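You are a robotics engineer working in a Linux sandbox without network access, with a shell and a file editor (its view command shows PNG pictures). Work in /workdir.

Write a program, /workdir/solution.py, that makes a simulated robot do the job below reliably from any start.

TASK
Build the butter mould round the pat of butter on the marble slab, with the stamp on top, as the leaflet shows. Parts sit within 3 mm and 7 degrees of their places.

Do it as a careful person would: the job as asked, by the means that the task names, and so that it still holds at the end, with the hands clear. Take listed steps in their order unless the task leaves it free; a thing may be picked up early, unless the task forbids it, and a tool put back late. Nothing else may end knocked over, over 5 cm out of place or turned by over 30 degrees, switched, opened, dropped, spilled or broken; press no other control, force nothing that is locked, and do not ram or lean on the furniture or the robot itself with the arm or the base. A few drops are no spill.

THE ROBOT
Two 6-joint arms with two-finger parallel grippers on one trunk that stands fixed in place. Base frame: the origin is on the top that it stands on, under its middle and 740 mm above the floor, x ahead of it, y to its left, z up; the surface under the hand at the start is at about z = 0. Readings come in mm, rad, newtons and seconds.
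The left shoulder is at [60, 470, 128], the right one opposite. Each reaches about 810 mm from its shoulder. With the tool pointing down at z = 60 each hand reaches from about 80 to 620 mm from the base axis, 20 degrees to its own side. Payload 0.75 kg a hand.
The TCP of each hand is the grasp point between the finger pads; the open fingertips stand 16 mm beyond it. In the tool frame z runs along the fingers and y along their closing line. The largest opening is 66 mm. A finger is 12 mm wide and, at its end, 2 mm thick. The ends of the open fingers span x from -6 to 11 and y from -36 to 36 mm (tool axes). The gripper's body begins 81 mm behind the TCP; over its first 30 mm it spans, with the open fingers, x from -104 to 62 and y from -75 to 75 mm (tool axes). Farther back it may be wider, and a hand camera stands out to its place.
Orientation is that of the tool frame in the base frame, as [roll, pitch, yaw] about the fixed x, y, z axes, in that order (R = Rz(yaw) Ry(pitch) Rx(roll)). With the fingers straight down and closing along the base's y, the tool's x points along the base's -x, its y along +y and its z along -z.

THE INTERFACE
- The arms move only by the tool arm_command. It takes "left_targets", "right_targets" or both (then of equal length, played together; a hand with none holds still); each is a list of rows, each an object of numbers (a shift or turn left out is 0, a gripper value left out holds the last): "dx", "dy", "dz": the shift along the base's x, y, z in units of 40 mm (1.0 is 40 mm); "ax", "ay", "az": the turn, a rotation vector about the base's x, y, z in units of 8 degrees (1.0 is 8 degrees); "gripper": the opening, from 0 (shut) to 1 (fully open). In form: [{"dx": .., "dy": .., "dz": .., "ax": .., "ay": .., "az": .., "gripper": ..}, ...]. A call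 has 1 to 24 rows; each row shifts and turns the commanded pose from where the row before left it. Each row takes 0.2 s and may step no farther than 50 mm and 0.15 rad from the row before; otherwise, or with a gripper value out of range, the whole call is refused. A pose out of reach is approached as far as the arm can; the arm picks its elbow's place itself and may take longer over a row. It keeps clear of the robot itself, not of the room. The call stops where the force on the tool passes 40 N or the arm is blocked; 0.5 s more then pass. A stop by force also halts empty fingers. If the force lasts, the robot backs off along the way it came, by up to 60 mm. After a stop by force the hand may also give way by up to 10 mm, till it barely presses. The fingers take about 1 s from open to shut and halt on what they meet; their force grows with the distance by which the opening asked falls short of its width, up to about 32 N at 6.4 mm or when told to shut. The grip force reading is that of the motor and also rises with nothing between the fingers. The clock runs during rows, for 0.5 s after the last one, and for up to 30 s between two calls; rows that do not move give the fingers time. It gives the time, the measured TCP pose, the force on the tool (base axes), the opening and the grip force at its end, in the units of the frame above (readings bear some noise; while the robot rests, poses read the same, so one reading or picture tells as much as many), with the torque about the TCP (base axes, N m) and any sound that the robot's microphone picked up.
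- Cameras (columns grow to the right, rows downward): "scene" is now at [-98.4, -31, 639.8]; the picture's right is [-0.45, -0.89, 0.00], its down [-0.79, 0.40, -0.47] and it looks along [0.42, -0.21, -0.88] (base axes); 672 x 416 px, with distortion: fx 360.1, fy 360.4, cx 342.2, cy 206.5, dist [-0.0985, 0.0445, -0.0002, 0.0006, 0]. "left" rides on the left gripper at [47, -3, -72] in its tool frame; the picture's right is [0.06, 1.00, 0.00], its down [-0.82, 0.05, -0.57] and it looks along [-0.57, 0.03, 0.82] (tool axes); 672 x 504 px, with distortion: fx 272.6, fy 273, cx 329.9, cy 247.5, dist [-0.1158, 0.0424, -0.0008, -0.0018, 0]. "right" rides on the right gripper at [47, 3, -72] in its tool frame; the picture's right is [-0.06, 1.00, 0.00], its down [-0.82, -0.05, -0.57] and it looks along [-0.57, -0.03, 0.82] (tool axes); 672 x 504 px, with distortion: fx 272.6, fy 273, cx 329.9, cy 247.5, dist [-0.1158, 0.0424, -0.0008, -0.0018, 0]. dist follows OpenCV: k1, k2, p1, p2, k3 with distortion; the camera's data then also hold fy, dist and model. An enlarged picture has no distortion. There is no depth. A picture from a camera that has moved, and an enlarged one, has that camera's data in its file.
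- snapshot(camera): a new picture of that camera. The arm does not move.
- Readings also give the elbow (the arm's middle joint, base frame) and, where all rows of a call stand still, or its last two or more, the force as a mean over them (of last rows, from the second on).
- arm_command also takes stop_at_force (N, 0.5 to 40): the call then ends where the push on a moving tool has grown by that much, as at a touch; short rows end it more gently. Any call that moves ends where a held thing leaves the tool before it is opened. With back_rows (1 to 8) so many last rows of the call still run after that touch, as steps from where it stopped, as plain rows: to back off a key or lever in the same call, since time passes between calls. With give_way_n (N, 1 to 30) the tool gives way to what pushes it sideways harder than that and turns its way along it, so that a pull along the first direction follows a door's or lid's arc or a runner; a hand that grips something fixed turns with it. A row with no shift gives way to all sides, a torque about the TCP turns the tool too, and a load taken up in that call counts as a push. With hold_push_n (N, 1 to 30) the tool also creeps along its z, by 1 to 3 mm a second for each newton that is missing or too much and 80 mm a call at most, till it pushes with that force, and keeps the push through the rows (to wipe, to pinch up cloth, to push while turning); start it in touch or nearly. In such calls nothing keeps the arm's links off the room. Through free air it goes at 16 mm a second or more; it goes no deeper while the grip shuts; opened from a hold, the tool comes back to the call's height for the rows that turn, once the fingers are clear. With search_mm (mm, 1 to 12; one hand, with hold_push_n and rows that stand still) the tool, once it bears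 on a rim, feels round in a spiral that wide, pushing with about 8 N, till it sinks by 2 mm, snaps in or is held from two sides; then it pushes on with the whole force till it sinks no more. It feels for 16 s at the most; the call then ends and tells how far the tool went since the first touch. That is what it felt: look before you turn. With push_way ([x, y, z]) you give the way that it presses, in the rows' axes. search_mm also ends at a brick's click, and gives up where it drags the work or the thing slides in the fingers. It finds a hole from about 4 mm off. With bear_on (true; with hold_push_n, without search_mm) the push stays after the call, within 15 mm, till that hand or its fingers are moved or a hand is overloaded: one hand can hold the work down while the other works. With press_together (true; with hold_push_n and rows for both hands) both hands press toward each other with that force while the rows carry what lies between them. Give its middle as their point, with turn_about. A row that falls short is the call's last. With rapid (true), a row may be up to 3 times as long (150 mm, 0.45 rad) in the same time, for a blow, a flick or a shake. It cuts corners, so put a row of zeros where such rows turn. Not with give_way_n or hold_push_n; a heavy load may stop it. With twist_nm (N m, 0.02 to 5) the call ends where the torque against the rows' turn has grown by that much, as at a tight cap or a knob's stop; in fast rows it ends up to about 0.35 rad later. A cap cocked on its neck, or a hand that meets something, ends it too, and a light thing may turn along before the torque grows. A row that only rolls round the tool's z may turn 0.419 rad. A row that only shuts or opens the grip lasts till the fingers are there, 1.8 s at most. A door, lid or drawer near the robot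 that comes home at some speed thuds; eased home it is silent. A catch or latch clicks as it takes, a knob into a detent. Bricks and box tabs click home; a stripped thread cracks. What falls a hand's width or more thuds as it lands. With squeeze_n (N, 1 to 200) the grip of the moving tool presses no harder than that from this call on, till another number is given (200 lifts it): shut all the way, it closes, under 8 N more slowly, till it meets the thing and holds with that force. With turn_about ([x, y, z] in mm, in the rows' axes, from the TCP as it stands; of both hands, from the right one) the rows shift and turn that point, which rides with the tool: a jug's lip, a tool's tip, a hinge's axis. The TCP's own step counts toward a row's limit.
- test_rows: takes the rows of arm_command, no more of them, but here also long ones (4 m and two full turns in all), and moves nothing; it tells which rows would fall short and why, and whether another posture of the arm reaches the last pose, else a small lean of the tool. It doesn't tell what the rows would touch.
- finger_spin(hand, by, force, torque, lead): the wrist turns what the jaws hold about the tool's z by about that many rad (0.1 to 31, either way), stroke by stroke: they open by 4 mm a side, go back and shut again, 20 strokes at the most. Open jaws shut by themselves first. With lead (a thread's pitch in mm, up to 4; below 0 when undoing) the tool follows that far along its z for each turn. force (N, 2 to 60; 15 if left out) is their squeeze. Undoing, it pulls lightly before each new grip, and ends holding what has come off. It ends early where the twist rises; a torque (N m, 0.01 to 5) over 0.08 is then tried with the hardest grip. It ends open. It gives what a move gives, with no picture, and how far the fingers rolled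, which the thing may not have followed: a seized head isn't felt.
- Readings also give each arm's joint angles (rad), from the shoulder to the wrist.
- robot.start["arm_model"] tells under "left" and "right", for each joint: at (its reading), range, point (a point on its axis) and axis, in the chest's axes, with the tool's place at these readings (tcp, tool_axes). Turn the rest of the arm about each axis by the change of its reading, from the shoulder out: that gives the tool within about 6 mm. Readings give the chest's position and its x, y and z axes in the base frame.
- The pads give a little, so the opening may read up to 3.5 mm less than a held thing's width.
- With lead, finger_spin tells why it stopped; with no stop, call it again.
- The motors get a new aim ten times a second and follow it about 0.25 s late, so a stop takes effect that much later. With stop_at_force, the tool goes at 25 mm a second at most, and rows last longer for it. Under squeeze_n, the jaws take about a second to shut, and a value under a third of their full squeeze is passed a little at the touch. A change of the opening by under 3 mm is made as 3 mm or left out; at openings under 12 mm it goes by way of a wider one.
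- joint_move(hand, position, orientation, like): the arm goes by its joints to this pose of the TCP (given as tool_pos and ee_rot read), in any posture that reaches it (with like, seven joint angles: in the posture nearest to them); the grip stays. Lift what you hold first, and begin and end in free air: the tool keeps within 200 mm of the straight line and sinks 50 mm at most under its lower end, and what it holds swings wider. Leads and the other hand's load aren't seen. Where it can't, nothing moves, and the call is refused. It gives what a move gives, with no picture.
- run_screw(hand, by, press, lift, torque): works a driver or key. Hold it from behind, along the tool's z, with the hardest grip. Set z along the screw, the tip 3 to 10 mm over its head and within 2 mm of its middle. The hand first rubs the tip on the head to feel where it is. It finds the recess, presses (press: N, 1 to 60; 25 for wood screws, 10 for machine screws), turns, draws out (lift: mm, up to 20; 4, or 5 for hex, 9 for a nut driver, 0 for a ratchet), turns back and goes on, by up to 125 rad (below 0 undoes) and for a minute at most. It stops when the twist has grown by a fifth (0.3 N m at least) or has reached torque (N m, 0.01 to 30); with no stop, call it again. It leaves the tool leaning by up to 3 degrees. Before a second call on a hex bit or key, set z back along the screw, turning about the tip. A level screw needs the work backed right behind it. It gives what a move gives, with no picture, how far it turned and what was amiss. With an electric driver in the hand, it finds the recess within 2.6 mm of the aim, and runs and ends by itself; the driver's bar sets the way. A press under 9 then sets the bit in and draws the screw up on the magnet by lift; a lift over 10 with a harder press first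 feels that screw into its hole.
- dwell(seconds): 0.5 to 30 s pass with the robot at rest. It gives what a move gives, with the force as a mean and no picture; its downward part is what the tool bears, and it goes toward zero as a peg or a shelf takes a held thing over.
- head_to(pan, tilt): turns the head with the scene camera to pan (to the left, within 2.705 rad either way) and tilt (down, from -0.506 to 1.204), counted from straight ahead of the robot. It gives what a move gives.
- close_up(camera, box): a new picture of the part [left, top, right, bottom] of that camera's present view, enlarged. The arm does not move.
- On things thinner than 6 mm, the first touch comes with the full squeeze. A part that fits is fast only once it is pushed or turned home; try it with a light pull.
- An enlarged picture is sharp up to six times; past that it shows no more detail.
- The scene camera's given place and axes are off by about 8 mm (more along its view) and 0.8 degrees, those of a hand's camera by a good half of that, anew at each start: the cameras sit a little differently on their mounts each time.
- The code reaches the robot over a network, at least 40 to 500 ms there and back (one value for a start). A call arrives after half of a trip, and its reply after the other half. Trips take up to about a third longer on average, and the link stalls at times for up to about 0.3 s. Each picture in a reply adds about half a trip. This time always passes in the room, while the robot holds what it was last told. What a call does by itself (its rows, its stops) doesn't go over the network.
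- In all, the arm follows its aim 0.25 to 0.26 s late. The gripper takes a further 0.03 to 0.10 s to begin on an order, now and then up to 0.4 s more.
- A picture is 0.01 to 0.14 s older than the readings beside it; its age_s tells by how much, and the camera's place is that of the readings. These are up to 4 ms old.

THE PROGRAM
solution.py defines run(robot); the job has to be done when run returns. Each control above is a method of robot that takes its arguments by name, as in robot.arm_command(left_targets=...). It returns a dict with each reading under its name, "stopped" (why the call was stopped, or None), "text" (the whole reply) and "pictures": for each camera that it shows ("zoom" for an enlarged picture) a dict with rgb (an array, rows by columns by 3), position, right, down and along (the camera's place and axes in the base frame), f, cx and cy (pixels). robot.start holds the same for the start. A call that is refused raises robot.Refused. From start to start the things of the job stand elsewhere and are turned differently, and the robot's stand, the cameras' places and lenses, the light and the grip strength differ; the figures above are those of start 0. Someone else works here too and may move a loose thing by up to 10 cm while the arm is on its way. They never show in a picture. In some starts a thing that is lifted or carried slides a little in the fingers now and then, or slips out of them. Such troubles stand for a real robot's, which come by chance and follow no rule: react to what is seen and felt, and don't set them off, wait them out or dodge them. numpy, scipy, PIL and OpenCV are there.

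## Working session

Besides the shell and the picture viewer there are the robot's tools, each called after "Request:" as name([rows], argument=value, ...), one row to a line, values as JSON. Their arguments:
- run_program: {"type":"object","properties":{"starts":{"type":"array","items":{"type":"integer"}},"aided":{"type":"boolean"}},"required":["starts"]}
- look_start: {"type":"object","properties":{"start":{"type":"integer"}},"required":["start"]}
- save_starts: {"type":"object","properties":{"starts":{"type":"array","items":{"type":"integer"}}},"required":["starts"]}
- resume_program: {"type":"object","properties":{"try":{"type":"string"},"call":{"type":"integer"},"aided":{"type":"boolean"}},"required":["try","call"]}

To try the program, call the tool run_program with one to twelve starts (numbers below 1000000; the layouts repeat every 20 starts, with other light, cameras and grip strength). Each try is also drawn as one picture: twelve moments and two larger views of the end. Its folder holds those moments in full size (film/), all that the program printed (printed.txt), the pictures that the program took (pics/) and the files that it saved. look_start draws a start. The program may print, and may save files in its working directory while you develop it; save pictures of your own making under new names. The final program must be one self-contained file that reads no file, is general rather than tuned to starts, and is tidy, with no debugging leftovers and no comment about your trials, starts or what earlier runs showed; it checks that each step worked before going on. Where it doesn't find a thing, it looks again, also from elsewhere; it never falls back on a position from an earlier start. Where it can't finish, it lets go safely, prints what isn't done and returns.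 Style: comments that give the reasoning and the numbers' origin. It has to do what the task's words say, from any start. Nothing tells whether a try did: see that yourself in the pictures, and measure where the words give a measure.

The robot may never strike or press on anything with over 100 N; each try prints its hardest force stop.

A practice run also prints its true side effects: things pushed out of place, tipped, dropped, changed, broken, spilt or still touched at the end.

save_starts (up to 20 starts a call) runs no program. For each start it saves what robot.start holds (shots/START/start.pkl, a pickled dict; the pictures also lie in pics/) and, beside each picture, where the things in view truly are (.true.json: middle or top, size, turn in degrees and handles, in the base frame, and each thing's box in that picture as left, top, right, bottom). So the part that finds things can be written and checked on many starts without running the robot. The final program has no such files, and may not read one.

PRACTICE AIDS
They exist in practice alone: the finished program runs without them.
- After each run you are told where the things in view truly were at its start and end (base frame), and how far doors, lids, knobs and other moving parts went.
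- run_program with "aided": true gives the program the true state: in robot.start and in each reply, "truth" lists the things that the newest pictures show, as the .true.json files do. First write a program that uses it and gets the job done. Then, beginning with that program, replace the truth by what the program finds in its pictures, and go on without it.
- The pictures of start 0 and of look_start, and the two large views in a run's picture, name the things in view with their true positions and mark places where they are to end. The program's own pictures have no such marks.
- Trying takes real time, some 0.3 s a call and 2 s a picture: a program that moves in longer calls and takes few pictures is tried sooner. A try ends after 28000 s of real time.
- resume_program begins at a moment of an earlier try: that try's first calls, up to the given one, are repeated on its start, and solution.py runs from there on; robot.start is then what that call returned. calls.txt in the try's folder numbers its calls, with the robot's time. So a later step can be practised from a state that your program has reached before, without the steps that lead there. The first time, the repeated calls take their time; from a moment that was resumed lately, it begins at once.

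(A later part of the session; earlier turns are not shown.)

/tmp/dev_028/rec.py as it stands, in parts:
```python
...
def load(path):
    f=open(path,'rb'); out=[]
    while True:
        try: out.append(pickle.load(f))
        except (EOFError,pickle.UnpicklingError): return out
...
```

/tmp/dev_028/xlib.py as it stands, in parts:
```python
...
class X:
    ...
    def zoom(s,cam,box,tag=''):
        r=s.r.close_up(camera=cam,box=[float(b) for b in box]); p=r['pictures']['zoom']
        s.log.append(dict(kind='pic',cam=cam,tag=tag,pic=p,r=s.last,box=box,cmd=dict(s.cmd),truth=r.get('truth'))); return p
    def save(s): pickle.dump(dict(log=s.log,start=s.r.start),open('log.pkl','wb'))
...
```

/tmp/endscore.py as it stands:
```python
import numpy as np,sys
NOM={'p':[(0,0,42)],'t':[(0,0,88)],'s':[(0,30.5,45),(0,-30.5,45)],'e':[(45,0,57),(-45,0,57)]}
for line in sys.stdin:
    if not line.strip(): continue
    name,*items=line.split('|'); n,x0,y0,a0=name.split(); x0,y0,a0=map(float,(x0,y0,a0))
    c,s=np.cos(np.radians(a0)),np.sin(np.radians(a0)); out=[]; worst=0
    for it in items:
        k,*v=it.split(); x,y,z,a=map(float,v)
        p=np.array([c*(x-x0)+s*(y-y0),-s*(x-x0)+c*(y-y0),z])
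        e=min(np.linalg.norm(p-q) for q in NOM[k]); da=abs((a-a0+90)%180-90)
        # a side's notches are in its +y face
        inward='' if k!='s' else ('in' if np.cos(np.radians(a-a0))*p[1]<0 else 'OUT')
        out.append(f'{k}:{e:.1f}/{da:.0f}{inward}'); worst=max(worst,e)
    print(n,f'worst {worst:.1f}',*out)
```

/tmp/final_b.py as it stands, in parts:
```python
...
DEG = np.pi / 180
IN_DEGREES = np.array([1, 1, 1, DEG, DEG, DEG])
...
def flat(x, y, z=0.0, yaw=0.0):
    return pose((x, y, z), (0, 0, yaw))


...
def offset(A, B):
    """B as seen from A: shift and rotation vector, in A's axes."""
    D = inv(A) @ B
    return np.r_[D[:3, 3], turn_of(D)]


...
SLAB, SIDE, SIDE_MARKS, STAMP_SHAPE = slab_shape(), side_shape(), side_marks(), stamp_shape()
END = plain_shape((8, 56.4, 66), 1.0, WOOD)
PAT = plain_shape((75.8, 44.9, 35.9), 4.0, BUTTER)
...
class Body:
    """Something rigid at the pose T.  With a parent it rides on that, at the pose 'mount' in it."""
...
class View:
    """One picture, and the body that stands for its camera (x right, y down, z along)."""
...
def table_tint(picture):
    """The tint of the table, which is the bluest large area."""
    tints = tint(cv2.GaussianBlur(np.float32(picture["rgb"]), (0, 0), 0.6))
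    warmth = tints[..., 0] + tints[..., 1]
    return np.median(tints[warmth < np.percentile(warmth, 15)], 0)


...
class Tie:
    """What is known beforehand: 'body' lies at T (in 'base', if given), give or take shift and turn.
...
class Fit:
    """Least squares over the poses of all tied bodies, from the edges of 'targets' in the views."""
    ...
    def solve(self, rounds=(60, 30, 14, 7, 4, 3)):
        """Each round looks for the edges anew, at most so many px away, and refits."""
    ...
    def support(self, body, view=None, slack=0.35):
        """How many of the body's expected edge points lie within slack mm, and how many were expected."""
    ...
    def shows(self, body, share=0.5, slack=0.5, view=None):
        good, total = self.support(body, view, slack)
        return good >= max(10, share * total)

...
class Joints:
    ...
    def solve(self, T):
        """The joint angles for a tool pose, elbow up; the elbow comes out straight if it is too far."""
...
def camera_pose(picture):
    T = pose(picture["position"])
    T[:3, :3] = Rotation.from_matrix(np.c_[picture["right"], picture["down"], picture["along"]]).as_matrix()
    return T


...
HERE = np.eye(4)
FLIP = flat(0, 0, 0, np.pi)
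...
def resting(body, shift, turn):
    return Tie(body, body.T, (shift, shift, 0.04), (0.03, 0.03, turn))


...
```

View /workdir/runs/028_start165/film.png

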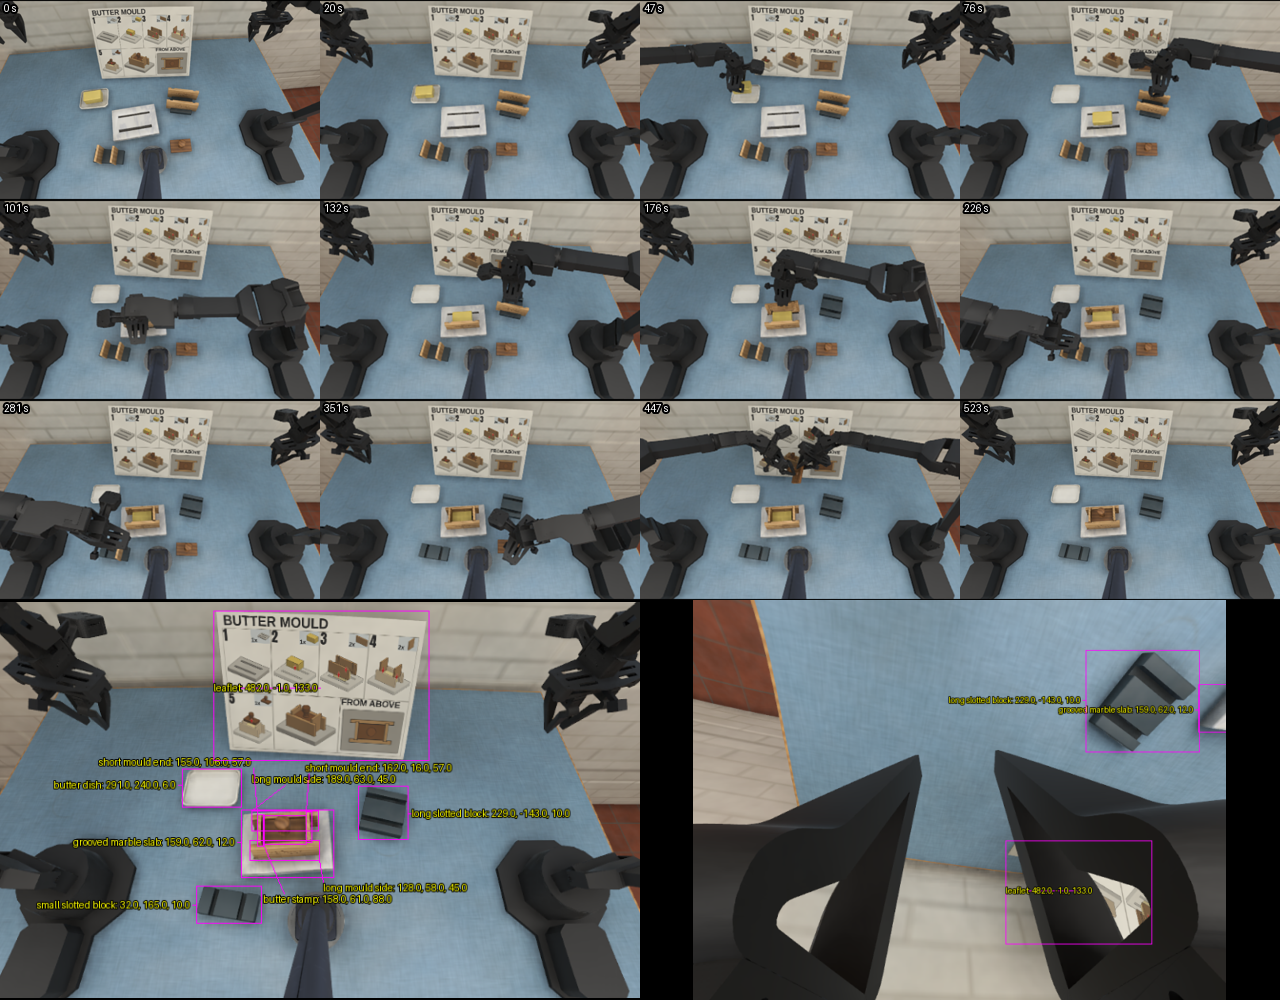

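Request:
run_program(starts=[270,271,272,273,274,275,276,277,278,279])

```text
start 270: the program ran to its end; ended at 391 s after 317 calls; force stops 0; side effects: none; picture: runs/029_start270/film.png
truly, at the start (base frame, mm): grooved marble slab middle [361.0, -53.0, 12.0], turned 47.0 degrees; long mould side middle [320.0, -250.0, 39.0], turned -112.0 degrees; short mould end middle [176.0, 78.0, 41.0], turned -75.0 degrees; long mould side middle [372.0, -271.0, 39.0], turned -112.0 degrees; short mould end middle [191.0, 26.0, 41.0], turned -75.0 degrees; pat of butter middle [417.0, 146.0, 22.0], turned -84.0 degrees; butter stamp middle [134.0, -177.0, 28.0], turned -1.0 degrees; butter dish middle [417.0, 146.0, 6.0], turned -88.0 degrees; small slotted block middle [183.0, 52.0, 10.0], turned -75.0 degrees; long slotted block middle [346.0, -260.0, 10.0], turned -112.0 degrees; leaflet middle [608.0, -131.0, 133.0], turned -88.0 degrees
truly, at the end (base frame, mm): grooved marble slab middle [361.0, -53.0, 12.0], turned 47.0 degrees; long mould side middle [339.0, -32.0, 45.0], turned -133.0 degrees; short mould end middle [392.0, -19.0, 57.0], turned -133.0 degrees; long mould side middle [383.0, -73.0, 45.0], turned 47.0 degrees; short mould end middle [330.0, -86.0, 57.0], turned 47.0 degrees; pat of butter middle [362.0, -53.0, 42.0], turned -132.0 degrees; butter stamp middle [360.0, -52.0, 88.0], turned -133.0 degrees; long slotted block middle [346.0, -260.0, 10.0], turned -112.0 degrees; butter dish middle [417.0, 146.0, 6.0], turned -88.0 degrees; leaflet middle [608.0, -131.0, 133.0], turned -88.0 degrees; small slotted block middle [183.0, 52.0, 10.0], turned -74.0 degrees
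The mould is built.

start 271: the program ran to its end; ended at 516 s after 365 calls; force stops 0; side effects: none; picture: runs/029_start271/film.png
truly, at the start (base frame, mm): grooved marble slab middle [235.0, -19.0, 12.0], turned -23.0 degrees; long mould side middle [302.0, -229.0, 39.0], turned -73.0 degrees; short mould end middle [216.0, 201.0, 41.0], turned -75.0 degrees; long mould side middle [356.0, -213.0, 39.0], turned -73.0 degrees; short mould end middle [230.0, 149.0, 41.0], turned -75.0 degrees; pat of butter middle [380.0, 194.0, 22.0], turned -61.0 degrees; butter stamp middle [119.0, -184.0, 28.0], turned 48.0 degrees; long slotted block middle [329.0, -221.0, 10.0], turned -73.0 degrees; small slotted block middle [223.0, 175.0, 10.0], turned -75.0 degrees; leaflet middle [581.0, -85.0, 133.0], turned -91.0 degrees; butter dish middle [380.0, 194.0, 6.0], turned -65.0 degrees
truly, at the end (base frame, mm): grooved marble slab middle [235.0, -19.0, 12.0], turned -23.0 degrees; long mould side middle [223.0, -47.0, 45.0], turned -23.0 degrees; short mould end middle [193.0, -2.0, 57.0], turned -22.0 degrees; long mould side middle [246.0, 9.0, 45.0], turned 157.0 degrees; short mould end middle [276.0, -36.0, 57.0], turned 157.0 degrees; pat of butter middle [235.0, -18.0, 42.0], turned -23.0 degrees; butter stamp middle [234.0, -19.0, 88.0], turned 158.0 degrees; long slotted block middle [327.0, -222.0, 10.0], turned -73.0 degrees; small slotted block middle [222.0, 179.0, 10.0], turned -74.0 degrees; butter dish middle [380.0, 194.0, 6.0], turned -65.0 degrees; leaflet middle [581.0, -85.0, 133.0], turned -91.0 degrees
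Looking again: not seen where expected: stamp
The mould is built.

start 272: the program ran to its end; ended at 487 s after 332 calls; force stops 0; side effects: none; picture: runs/029_start272/film.png
truly, at the start (base frame, mm): grooved marble slab middle [228.0, 14.0, 12.0], turned 99.0 degrees; long mould side middle [294.0, -231.0, 39.0], turned -105.0 degrees; short mould end middle [241.0, 246.0, 41.0], turned -111.0 degrees; long mould side middle [348.0, -246.0, 39.0], turned -105.0 degrees; short mould end middle [222.0, 196.0, 41.0], turned -111.0 degrees; pat of butter middle [415.0, 200.0, 22.0], turned -98.0 degrees; butter stamp middle [169.0, -293.0, 28.0], turned 167.0 degrees; leaflet middle [515.0, -110.0, 133.0], turned -94.0 degrees; long slotted block middle [321.0, -239.0, 10.0], turned -105.0 degrees; small slotted block middle [232.0, 221.0, 10.0], turned -111.0 degrees; butter dish middle [415.0, 200.0, 6.0], turned -102.0 degrees
truly, at the end (base frame, mm): grooved marble slab middle [228.0, 14.0, 12.0], turned 99.0 degrees; long mould side middle [198.0, 9.0, 45.0], turned -81.0 degrees; short mould end middle [222.0, 58.0, 57.0], turned -82.0 degrees; long mould side middle [258.0, 17.0, 45.0], turned 99.0 degrees; short mould end middle [234.0, -31.0, 57.0], turned 98.0 degrees; pat of butter middle [227.0, 13.0, 42.0], turned -81.0 degrees; butter stamp middle [227.0, 13.0, 88.0], turned -82.0 degrees; long slotted block middle [320.0, -239.0, 10.0], turned -105.0 degrees; small slotted block middle [232.0, 222.0, 10.0], turned -111.0 degrees; butter dish middle [415.0, 200.0, 6.0], turned -102.0 degrees; leaflet middle [515.0, -110.0, 133.0], turned -94.0 degrees
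The mould is built.

start 273: the program ran to its end; ended at 484 s after 325 calls; force stops 0; side effects: none; picture: runs/029_start273/film.png
truly, at the start (base frame, mm): grooved marble slab middle [224.0, -8.0, 12.0], turned -102.0 degrees; long mould side middle [314.0, -190.0, 39.0], turned -94.0 degrees; short mould end middle [221.0, 196.0, 41.0], turned -82.0 degrees; long mould side middle [370.0, -194.0, 39.0], turned -94.0 degrees; short mould end middle [229.0, 143.0, 41.0], turned -82.0 degrees; pat of butter middle [337.0, 185.0, 22.0], turned -86.0 degrees; butter stamp middle [197.0, -209.0, 28.0], turned 103.0 degrees; long slotted block middle [342.0, -192.0, 10.0], turned -94.0 degrees; leaflet middle [513.0, 5.0, 133.0], turned -92.0 degrees; butter dish middle [337.0, 185.0, 6.0], turned -90.0 degrees; small slotted block middle [225.0, 169.0, 10.0], turned -82.0 degrees
truly, at the end (base frame, mm): grooved marble slab middle [224.0, -8.0, 12.0], turned -102.0 degrees; long mould side middle [194.0, -2.0, 45.0], turned -102.0 degrees; short mould end middle [214.0, -52.0, 57.0], turned 78.0 degrees; long mould side middle [253.0, -14.0, 45.0], turned 78.0 degrees; short mould end middle [233.0, 37.0, 57.0], turned -102.0 degrees; pat of butter middle [223.0, -8.0, 42.0], turned -102.0 degrees; butter stamp middle [223.0, -7.0, 88.0], turned 79.0 degrees; long slotted block middle [338.0, -192.0, 10.0], turned -95.0 degrees; butter dish middle [337.0, 185.0, 6.0], turned -90.0 degrees; small slotted block middle [225.0, 172.0, 10.0], turned -82.0 degrees
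The mould is built.

start 274: the program ran to its end; ended at 392 s after 317 calls; force stops 0; side effects: none; picture: runs/029_start274/film.png
truly, at the start (base frame, mm): grooved marble slab middle [242.0, -50.0, 12.0], turned 125.0 degrees; long mould side middle [248.0, -279.0, 39.0], turned -96.0 degrees; short mould end middle [241.0, 169.0, 41.0], turned -71.0 degrees; long mould side middle [304.0, -285.0, 39.0], turned -96.0 degrees; short mould end middle [259.0, 118.0, 41.0], turned -71.0 degrees; pat of butter middle [369.0, 184.0, 22.0], turned -91.0 degrees; butter stamp middle [151.0, -238.0, 28.0], turned 108.0 degrees; small slotted block middle [250.0, 144.0, 10.0], turned -71.0 degrees; butter dish middle [369.0, 184.0, 6.0], turned -95.0 degrees; leaflet middle [555.0, -173.0, 133.0], turned -88.0 degrees; long slotted block middle [276.0, -282.0, 10.0], turned -96.0 degrees
truly, at the end (base frame, mm): grooved marble slab middle [242.0, -50.0, 12.0], turned 125.0 degrees; long mould side middle [217.0, -67.0, 45.0], turned -55.0 degrees; short mould end middle [216.0, -13.0, 57.0], turned -55.0 degrees; long mould side middle [266.0, -32.0, 45.0], turned 125.0 degrees; short mould end middle [268.0, -86.0, 57.0], turned -55.0 degrees; pat of butter middle [241.0, -50.0, 42.0], turned -55.0 degrees; butter stamp middle [241.0, -51.0, 88.0], turned 125.0 degrees; long slotted block middle [274.0, -282.0, 10.0], turned -97.0 degrees; butter dish middle [369.0, 184.0, 6.0], turned -95.0 degrees; small slotted block middle [249.0, 145.0, 10.0], turned -71.0 degrees; leaflet middle [555.0, -173.0, 133.0], turned -88.0 degrees
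The mould is built.

start 275: the program ran to its end; ended at 781 s after 468 calls; force stops 0; side effects: none; picture: runs/029_start275/film.png
truly, at the start (base frame, mm): grooved marble slab middle [276.0, -65.0, 12.0], turned -88.0 degrees; long mould side middle [351.0, -301.0, 39.0], turned -67.0 degrees; short mould end middle [261.0, 133.0, 41.0], turned -109.0 degrees; long mould side middle [402.0, -279.0, 39.0], turned -67.0 degrees; short mould end middle [243.0, 81.0, 41.0], turned -109.0 degrees; pat of butter middle [413.0, 182.0, 22.0], turned -65.0 degrees; butter stamp middle [137.0, -189.0, 28.0], turned -24.0 degrees; small slotted block middle [252.0, 107.0, 10.0], turned -109.0 degrees; butter dish middle [413.0, 182.0, 6.0], turned -69.0 degrees; long slotted block middle [376.0, -290.0, 10.0], turned -67.0 degrees; leaflet middle [612.0, -139.0, 133.0], turned -96.0 degrees
truly, at the end (base frame, mm): grooved marble slab middle [276.0, -65.0, 12.0], turned -88.0 degrees; long mould side middle [245.0, -66.0, 45.0], turned -89.0 degrees; short mould end middle [274.0, -20.0, 57.0], turned 91.0 degrees; long mould side middle [306.0, -65.0, 45.0], turned 91.0 degrees; short mould end middle [276.0, -111.0, 57.0], turned -89.0 degrees; pat of butter middle [276.0, -64.0, 42.0], turned -89.0 degrees; butter stamp middle [275.0, -66.0, 88.0], turned -89.0 degrees; long slotted block middle [373.0, -292.0, 10.0], turned -67.0 degrees; butter dish middle [413.0, 182.0, 6.0], turned -69.0 degrees; small slotted block middle [252.0, 108.0, 10.0], turned -109.0 degrees
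Looking again: the right arm stopped: stopped in row 13 (right hand): the held thing left the tool; the commanded pose is now the measured one
Looking again: the right arm stopped: stopped in row 6 (right hand): the held thing left the tool; the commanded pose is now the measured one
The mould is built.

start 276: the program ran to its end; ended at 595 s after 368 calls; force stops 0; side effects: none; picture: runs/029_start276/film.png
truly, at the start (base frame, mm): grooved marble slab middle [338.0, 52.0, 12.0], turned -100.0 degrees; long mould side middle [372.0, -147.0, 39.0], turned -88.0 degrees; short mould end middle [162.0, 174.0, 41.0], turned -68.0 degrees; long mould side middle [428.0, -145.0, 39.0], turned -88.0 degrees; short mould end middle [182.0, 124.0, 41.0], turned -68.0 degrees; pat of butter middle [389.0, 256.0, 22.0], turned -88.0 degrees; butter stamp middle [154.0, -110.0, 28.0], turned 90.0 degrees; long slotted block middle [400.0, -146.0, 10.0], turned -88.0 degrees; leaflet middle [590.0, 12.0, 133.0], turned -94.0 degrees; butter dish middle [389.0, 256.0, 6.0], turned -92.0 degrees; small slotted block middle [172.0, 149.0, 10.0], turned -68.0 degrees
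truly, at the end (base frame, mm): grooved marble slab middle [338.0, 52.0, 12.0], turned -100.0 degrees; long mould side middle [368.0, 48.0, 45.0], turned 80.0 degrees; short mould end middle [346.0, 97.0, 57.0], turned 80.0 degrees; long mould side middle [309.0, 58.0, 45.0], turned -100.0 degrees; short mould end middle [331.0, 8.0, 57.0], turned 80.0 degrees; butter stamp middle [339.0, 52.0, 88.0], turned 80.0 degrees; butter dish middle [389.0, 256.0, 6.0], turned -92.0 degrees; long slotted block middle [400.0, -146.0, 10.0], turned -89.0 degrees; small slotted block middle [173.0, 148.0, 10.0], turned -68.0 degrees
Looking again: the right arm stopped: stopped in row 5 (right hand): the held thing left the tool; the commanded pose is now the measured one
The mould is built.

start 277: the program ran to its end; ended at 551 s after 411 calls; force stops 0; side effects: none; picture: runs/029_start277/film.png
truly, at the start (base frame, mm): grooved marble slab middle [261.0, -57.0, 12.0], turned -76.0 degrees; long mould side middle [355.0, -278.0, 39.0], turned -88.0 degrees; short mould end middle [236.0, 189.0, 41.0], turned -124.0 degrees; long mould side middle [411.0, -276.0, 39.0], turned -88.0 degrees; short mould end middle [206.0, 144.0, 41.0], turned -124.0 degrees; pat of butter middle [392.0, 168.0, 22.0], turned -94.0 degrees; butter stamp middle [87.0, -204.0, 28.0], turned -13.0 degrees; long slotted block middle [383.0, -277.0, 10.0], turned -88.0 degrees; butter dish middle [392.0, 168.0, 6.0], turned -98.0 degrees; small slotted block middle [221.0, 167.0, 10.0], turned -124.0 degrees; leaflet middle [577.0, -94.0, 133.0], turned -86.0 degrees
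truly, at the end (base frame, mm): grooved marble slab middle [261.0, -57.0, 12.0], turned -76.0 degrees; long mould side middle [232.0, -64.0, 45.0], turned -76.0 degrees; short mould end middle [272.0, -101.0, 57.0], turned -77.0 degrees; long mould side middle [291.0, -50.0, 45.0], turned 104.0 degrees; short mould end middle [251.0, -14.0, 57.0], turned -77.0 degrees; pat of butter middle [262.0, -57.0, 42.0], turned -76.0 degrees; butter stamp middle [262.0, -57.0, 88.0], turned 103.0 degrees; long slotted block middle [379.0, -278.0, 10.0], turned -88.0 degrees; small slotted block middle [222.0, 168.0, 10.0], turned -123.0 degrees; butter dish middle [392.0, 168.0, 6.0], turned -98.0 degrees; leaflet middle [577.0, -94.0, 133.0], turned -86.0 degrees
Looking again: the short end has come down on something
Looking again: the right arm stopped: stopped in row 6 (right hand): the held thing left the tool; the commanded pose is now the measured one
The mould is built.

start 278: the program ran to its end; ended at 498 s after 351 calls; force stops 0; side effects: none; picture: runs/029_start278/film.png
truly, at the start (base frame, mm): grooved marble slab middle [162.0, 50.0, 12.0], turned -93.0 degrees; long mould side middle [163.0, -142.0, 39.0], turned -112.0 degrees; short mould end middle [51.0, 283.0, 41.0], turned -64.0 degrees; long mould side middle [215.0, -162.0, 39.0], turned -112.0 degrees; short mould end middle [74.0, 234.0, 41.0], turned -64.0 degrees; pat of butter middle [252.0, 226.0, 22.0], turned -88.0 degrees; butter stamp middle [296.0, 52.0, 28.0], turned -47.0 degrees; butter dish middle [252.0, 226.0, 6.0], turned -92.0 degrees; long slotted block middle [189.0, -152.0, 10.0], turned -112.0 degrees; small slotted block middle [62.0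, 259.0, 10.0], turned -64.0 degrees
truly, at the end (base frame, mm): grooved marble slab middle [162.0, 50.0, 12.0], turned -93.0 degrees; long mould side middle [192.0, 47.0, 45.0], turned 87.0 degrees; short mould end middle [164.0, 94.0, 57.0], turned 87.0 degrees; long mould side middle [131.0, 50.0, 45.0], turned -93.0 degrees; short mould end middle [159.0, 4.0, 57.0], turned 87.0 degrees; butter stamp middle [162.0, 48.0, 88.0], turned -93.0 degrees; butter dish middle [252.0, 226.0, 6.0], turned -92.0 degrees; small slotted block middle [61.0, 261.0, 10.0], turned -64.0 degrees; long slotted block middle [190.0, -153.0, 10.0], turned -112.0 degrees
Looking again: not seen where expected: stamp
The mould is built.

start 279: the program ran to its end; ended at 436 s after 332 calls; force stops 0; side effects: none; picture: runs/029_start279/film.png
truly, at the start (base frame, mm): grooved marble slab middle [183.0, 43.0, 12.0], turned -108.0 degrees; long mould side middle [225.0, -161.0, 39.0], turned -90.0 degrees; short mould end middle [94.0, 270.0, 41.0], turned -59.0 degrees; long mould side middle [281.0, -161.0, 39.0], turned -90.0 degrees; short mould end middle [121.0, 224.0, 41.0], turned -59.0 degrees; pat of butter middle [373.0, 176.0, 22.0], turned -91.0 degrees; butter stamp middle [98.0, -237.0, 28.0], turned 121.0 degrees; long slotted block middle [253.0, -161.0, 10.0], turned -90.0 degrees; butter dish middle [373.0, 176.0, 6.0], turned -95.0 degrees; small slotted block middle [107.0, 247.0, 10.0], turned -59.0 degrees
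truly, at the end (base frame, mm): grooved marble slab middle [183.0, 43.0, 12.0], turned -108.0 degrees; long mould side middle [154.0, 52.0, 45.0], turned -108.0 degrees; short mould end middle [170.0, 0.0, 57.0], turned 73.0 degrees; long mould side middle [212.0, 34.0, 45.0], turned 72.0 degrees; short mould end middle [197.0, 86.0, 57.0], turned 72.0 degrees; pat of butter middle [183.0, 43.0, 42.0], turned -108.0 degrees; butter stamp middle [183.0, 44.0, 88.0], turned -107.0 degrees; small slotted block middle [107.0, 248.0, 10.0], turned -59.0 degrees; long slotted block middle [253.0, -161.0, 10.0], turned -90.0 degrees; butter dish middle [373.0, 176.0, 6.0], turned -95.0 degrees; leaflet middle [546.0, 88.0, 133.0], turned -92.0 degrees
The mould is built.
```

```bash
cd /workdir; python3 /tmp/endscore.py <<'E'
270 361 -53 47|s 339 -32 45 -133|e 392 -19 57 -133|s 383 -73 45 47|e 330 -86 57 47|p 362 -53 42 -132|t 360 -52 88 -133
271 235 -19 -23|s 223 -47 45 -23|e 193 -2 57 -22|s 246 9 45 157|e 276 -36 57 157|p 235 -18 42 -23|t 234 -19 88 158
272 228 14 99|s 198 9 45 -81|e 222 58 57 -82|s 258 17 45 99|e 234 -31 57 98|p 227 13 42 -81|t 227 13 88 -82
273 224 -8 -102|s 194 -2 45 -102|e 214 -52 57 78|s 253 -14 45 78|e 233 37 57 -102|p 223 -8 42 -102|t 223 -7 88 79
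274 242 -50 125|s 217 -67 45 -55|e 216 -13 57 -55|s 266 -32 45 125|e 268 -86 57 -55|p 241 -50 42 -55|t 241 -51 88 125
275 276 -65 -88|s 245 -66 45 -89|e 274 -20 57 91|s 306 -65 45 91|e 276 -111 57 -89|p 276 -64 42 -89|t 275 -66 88 -89
276 338 52 -100|s 368 48 45 80|e 346 97 57 80|s 309 58 45 -100|e 331 8 57 80|t 339 52 88 80
277 261 -57 -76|s 232 -64 45 -76|e 272 -101 57 -77|s 291 -50 45 104|e 251 -14 57 -77|p 262 -57 42 -76|t 262 -57 88 103
278 162 50 -93|s 192 47 45 87|e 164 94 57 87|s 131 50 45 -93|e 159 4 57 87|t 162 48 88 -93
279 183 43 -108|s 154 52 45 -108|e 170 0 57 73|s 212 34 45 72|e 197 86 57 72|p 183 43 42 -108|t 183 44 88 -107
E
ls runs/029_start275/pics | head -8; ls runs/029_start275/pics | wc -l; head -20 runs/029_start275/calls.txt; grep -v "arm_command$\|snapshot$\|close_up$" runs/029_start275/calls.txt | head -30
```

```text
270 worst 1.4 s:0.4/0in e:1.1/0 s:0.9/0in e:0.3/0 p:1.0/1 t:1.4/0
271 worst 1.0 s:0.1/0in e:0.8/1 s:0.9/0in e:0.7/0 p:1.0/0 t:1.0/1
272 worst 1.8 s:0.3/0in e:1.1/1 s:1.8/0in e:1.2/1 p:1.4/0 t:1.4/1
273 worst 1.4 s:0.4/0in e:0.6/0 s:0.9/0in e:1.0/0 p:1.0/0 t:1.4/1
274 worst 1.4 s:0.5/0in e:0.2/0 s:1.1/0in e:0.9/0 p:1.0/0 t:1.4/0
275 worst 1.9 s:0.5/1in e:0.4/1 s:1.2/1in e:1.9/1 p:1.0/1 t:1.4/1
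276 worst 1.3 s:1.3/0in e:0.7/0 s:1.3/0in e:0.9/0 t:1.0/0
277 worst 1.1 s:0.7/0in e:0.4/1 s:0.6/0in e:1.1/1 p:1.0/0 t:1.0/1
278 worst 2.0 s:1.5/0in e:1.0/0 s:1.7/0in e:1.2/0 t:2.0/0
279 worst 1.0 s:0.4/0in e:0.9/1 s:0.4/0in e:0.2/0 p:0.0/0 t:1.0/1
000_left.json
000_left.png
000_right.json
000_right.png
000_scene.json
000_scene.png
005_left.json
005_left.png
498
1 2.7 s dwell
2 6.4 s arm_command
3 7.7 s arm_command
4 8.0 s snapshot
5 11.5 s arm_command
6 12.8 s arm_command
7 13.1 s snapshot
8 15.0 s head_to
9 16.3 s dwell
10 16.6 s snapshot
11 19.4 s close_up
12 24.9 s close_up
13 26.8 s close_up
14 27.8 s close_up
15 29.0 s close_up
16 36.0 s arm_command
17 37.2 s arm_command
18 37.5 s snapshot
19 38.1 s close_up
20 41.3 s arm_command
1 2.7 s dwell
8 15.0 s head_to
9 16.3 s dwell
110 184.4 s dwell
139 245.1 s dwell
462 771.9 s dwell
```

View /workdir/runs/029_start275/film.png

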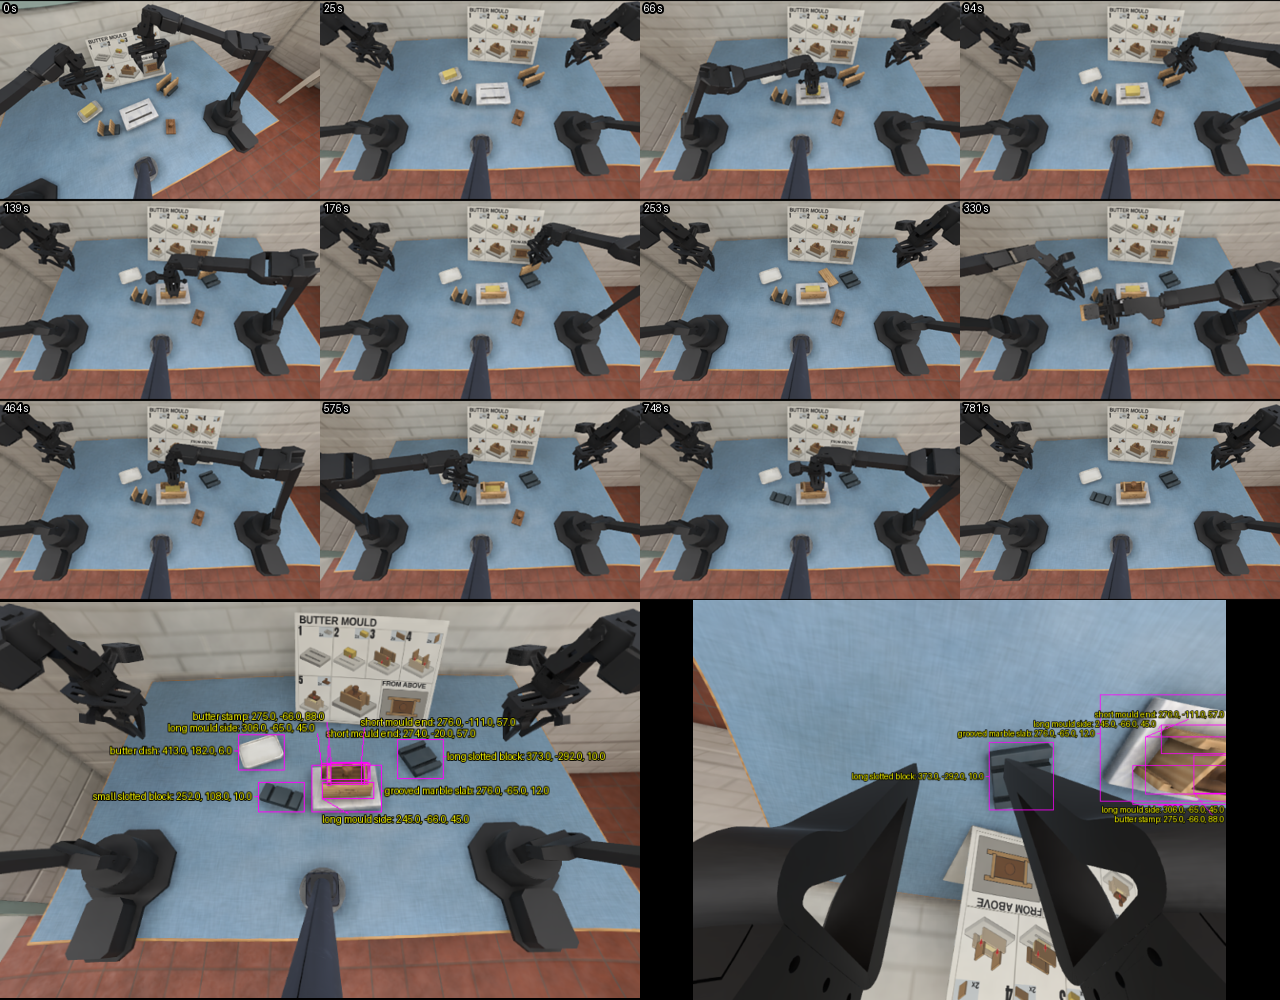

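```bash
cd /workdir; cat > /tmp/after.py <<'E'
import glob,re,sys
from PIL import Image,ImageDraw
tiles=[]
for d in sorted(glob.glob('/workdir/runs/029_*')):
    calls=[l.split() for l in open(d+'/calls.txt')]
    dw=[int(c[0]) for c in calls if c[-1]=='dwell' and int(c[0])>12][:-1]
    scenes=sorted(glob.glob(d+'/pics/*_scene.png'),key=lambda f:int(f.split('/')[-1].split('_')[0]))
    print(d,dw,[f.split('/')[-1] for f in scenes])
E
python3 /tmp/after.py
```

```text
/workdir/runs/029_start270 [] ['000_scene.png', '012_scene.png', '350_scene.png']
/workdir/runs/029_start271 [290] ['000_scene.png', '012_scene.png', '332_scene.png', '404_scene.png']
/workdir/runs/029_start272 [] ['000_scene.png', '012_scene.png', '370_scene.png']
/workdir/runs/029_start273 [] ['000_scene.png', '012_scene.png', '362_scene.png']
/workdir/runs/029_start274 [] ['000_scene.png', '012_scene.png', '352_scene.png']
/workdir/runs/029_start275 [110, 139] ['000_scene.png', '012_scene.png', '137_scene.png', '169_scene.png', '511_scene.png']
/workdir/runs/029_start276 [122] ['000_scene.png', '012_scene.png', '150_scene.png', '407_scene.png']
/workdir/runs/029_start277 [230, 328] ['000_scene.png', '012_scene.png', '270_scene.png', '370_scene.png', '451_scene.png']
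/workdir/runs/029_start278 [271] ['000_scene.png', '012_scene.png', '310_scene.png', '388_scene.png']
/workdir/runs/029_start279 [] ['000_scene.png', '012_scene.png', '369_scene.png']
```

```bash
cd /workdir; python3 - <<'E'
from PIL import Image,ImageDraw
import glob
def sheet(items,cols,out,size):
    W,H=size; rows=-(-len(items)//cols); im=Image.new('RGB',(cols*W,rows*H))
    for k,(label,f,box) in enumerate(items):
        t=Image.open(f).convert('RGB'); t=(t.crop(box) if box else t).resize((W,H),Image.LANCZOS)
        ImageDraw.Draw(t).text((4,4),label,fill=(255,255,0)); im.paste(t,(k%cols*W,k//cols*H))
    im.save(out)
R='/workdir/runs/029_start%s/pics/%s_scene.png'
L=[(271,'012'),(271,'332'),(278,'012'),(278,'310'),(275,'137'),(275,'169'),(276,'150'),(277,'270'),(277,'370')]
sheet([(f'{s} {n}',R%(s,n),(130,20,560,300)) for s,n in L],3,'/tmp/setbacks.png',(516,336))
ends=[]
for d in sorted(glob.glob('/workdir/runs/029_*')):
    n=int(sorted(glob.glob(d+'/pics/*_scene.png'))[-1].split('/')[-1][:3])
    z=[f for f in sorted(glob.glob(d+'/pics/*zoom*.png')) if int(f.split('/')[-1][:3])>n]
    ends.append((d[-3:],z[0],None))
sheet(ends,4,'/tmp/ends.png',(420,260))
E
```

```text
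(no output)
```

View /tmp/setbacks.png

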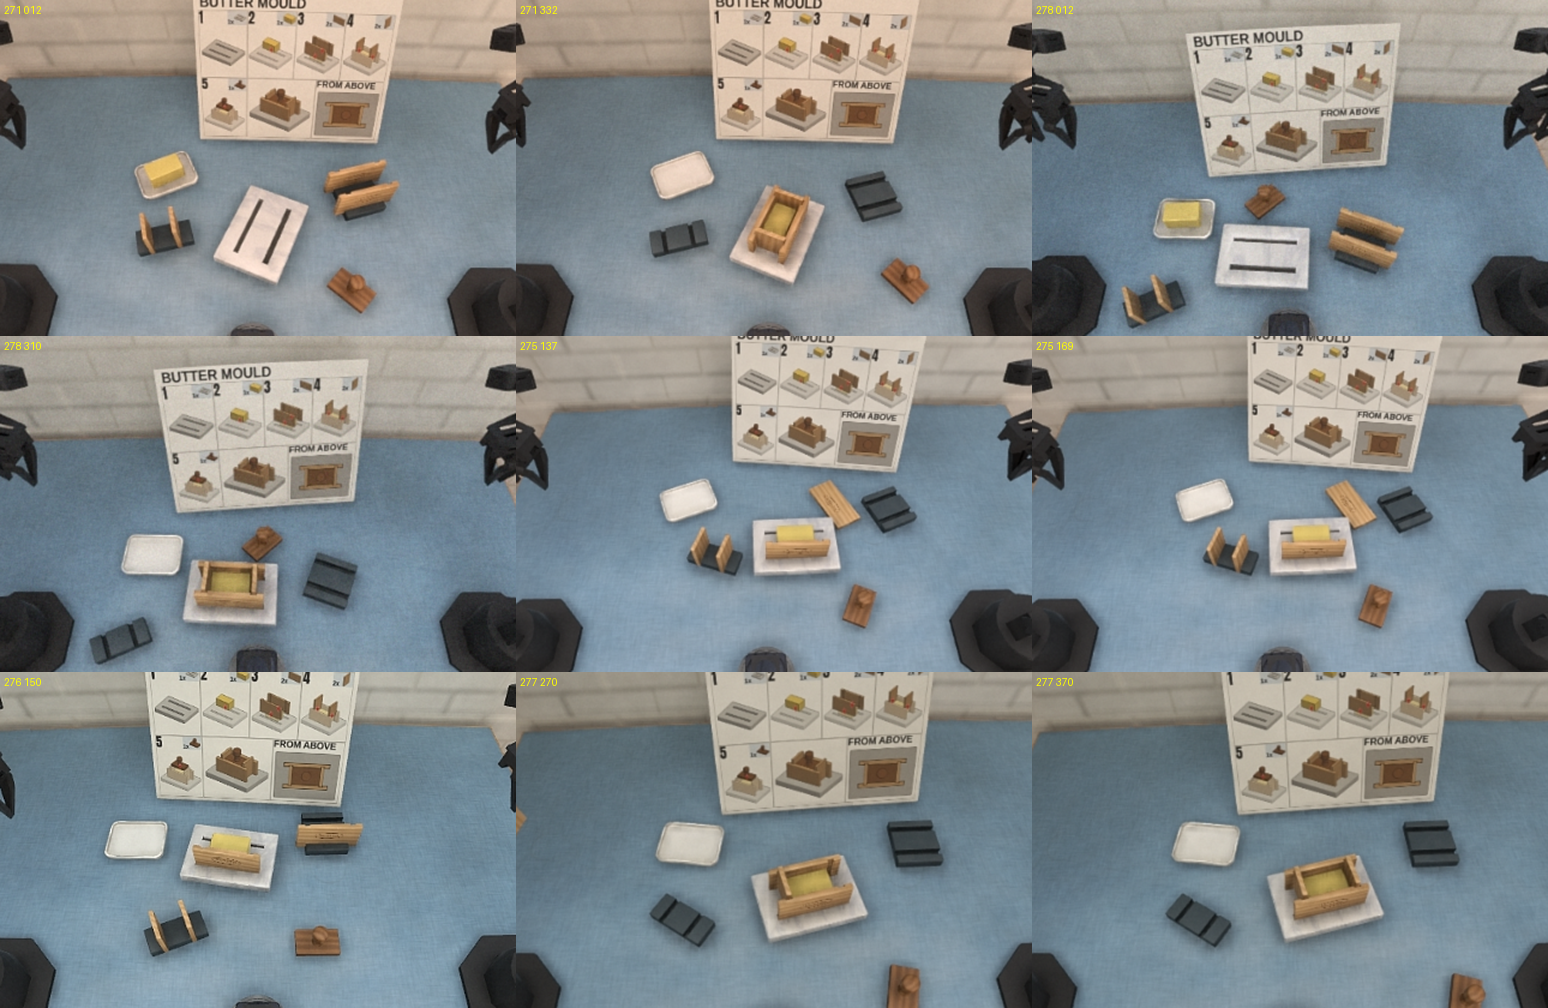

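View /tmp/ends.png

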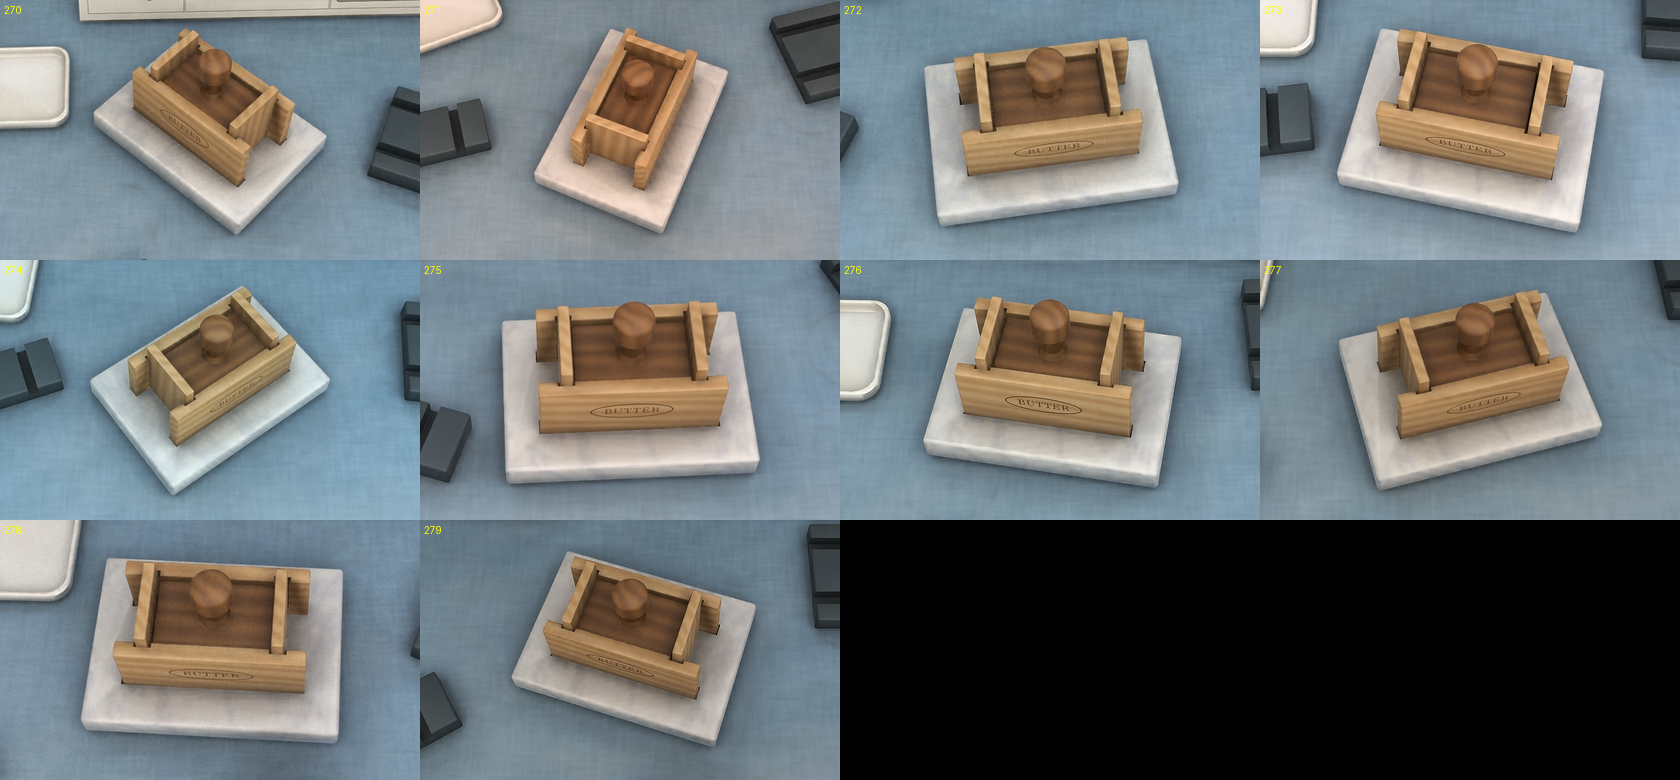

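```bash
cd /workdir; cat runs/029_start278/pics/$(ls runs/029_start278/pics | grep zoom.json | tail -1) | head -c 600; echo; cat > /tmp/patcheck.py <<'E'
import sys,glob,json; sys.path.insert(0,'/workdir')
from solution import *
from PIL import Image
SL={165:(159,62,-86),168:(394,-74,91),276:(338,52,-100),278:(162,50,-93),272:(228,14,99),279:(183,43,-108),163:(219,13,-84)}
def pic(f):
    j=json.load(open(f[:-3]+'json')); j['rgb']=np.array(Image.open(f).convert('RGB')); return j
for s,(x,y,a) in SL.items():
    d=glob.glob(f'/workdir/runs/02[89]_start{s}')[0]; S=flat(x,y,0,a*DEG); out=[]
    table=table_tint(pic(d+'/pics/012_scene.png'))
    for f in sorted(glob.glob(d+'/pics/*zoom.png'))[::-1][:45]:
        p=pic(f); cam=Body('cam',T=camera_pose(p)); cam.table=table; v=View(p,cam)
        slab=Body('slab',SLAB,S); pat=Body('pat',PAT,S@flat(0,0,24))
        rest=[Body('s',SIDE,S@t@flat(0,-30.5,14)) for t in (HERE,FLIP)]+[Body('e',END,S@flat(k,0,24)) for k in (-45,45)]
        bodies=[slab,pat]+rest
        fit=Fit([v],[slab],bodies,[Tie(cam,cam.T,(8,8,14),0.8)]).solve((70,45,30,18,10,6,4,3))
        if not fit.shows(slab,0.6) or fit.support(slab)[0]<60: continue
        fit=Fit([v],[slab,pat]+rest,bodies,[Tie(cam,cam.T,2,0.2),resting(pat,3,3)]+[resting(b,1,1) for b in rest]).solve((14,10,6,4,3))
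        g,t=fit.support(pat,None,0.5)
        if g>=15 and g>0.6*t: out.append((f[-12:-9],g,t,(offset(S,pat.T)/IN_DEGREES)[[0,1,5]].round(1).tolist()))
        if len(out)>=3: break
    print(s,out)
E
python3 /tmp/patcheck.py; rm -rf __pycache__; cmp solution.py /tmp/final_b.py && cmp solution.py runs/029_start279/solution.py && echo same
```

```text
{"position": [-90.5, 0.2, 640.2], "right": [0.0016, -1.0, 0.0], "down": [-0.8817, -0.0015, -0.4718], "along": [0.4718, 0.0008, -0.8817], "f": 1602.4, "cx": 991.7, "cy": -183.2, "age_s": 0.027}
165 [('374', 17, 28, [-0.7, -2.1, 0.3]), ('319', 32, 33, [-0.8, 0.2, 0.3]), ('296', 57, 58, [-1.0, 0.2, 0.2])]
168 [('356', 20, 21, [-0.2, -0.4, 0.5]), ('335', 35, 35, [-0.4, -0.8, 0.6]), ('330', 26, 29, [-0.3, -0.7, 0.7])]
276 [('360', 22, 22, [0.4, -0.2, 0.5]), ('338', 31, 31, [0.4, -0.0, 0.4]), ('329', 20, 27, [0.4, 0.0, 0.5])]
278 [('311', 27, 31, [-0.4, 0.6, 0.8]), ('298', 28, 36, [-0.3, 0.8, 0.9]), ('284', 22, 31, [-0.2, -0.7, 0.8])]
272 [('287', 37, 40, [0.0, 1.0, -0.3]), ('278', 26, 36, [0.0, 1.3, -0.8]), ('275', 31, 36, [0.1, 1.3, 0.2])]
279 [('299', 34, 34, [-0.4, -0.0, -0.1]), ('293', 22, 27, [-0.3, -0.3, -0.1]), ('290', 26, 27, [-0.3, -0.3, -0.1])]
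163 [('324', 36, 36, [-1.6, -0.7, -0.9]), ('319', 25, 31, [-1.5, -0.7, -0.8]), ('315', 25, 30, [-1.5, -0.7, -0.6])]
same
```

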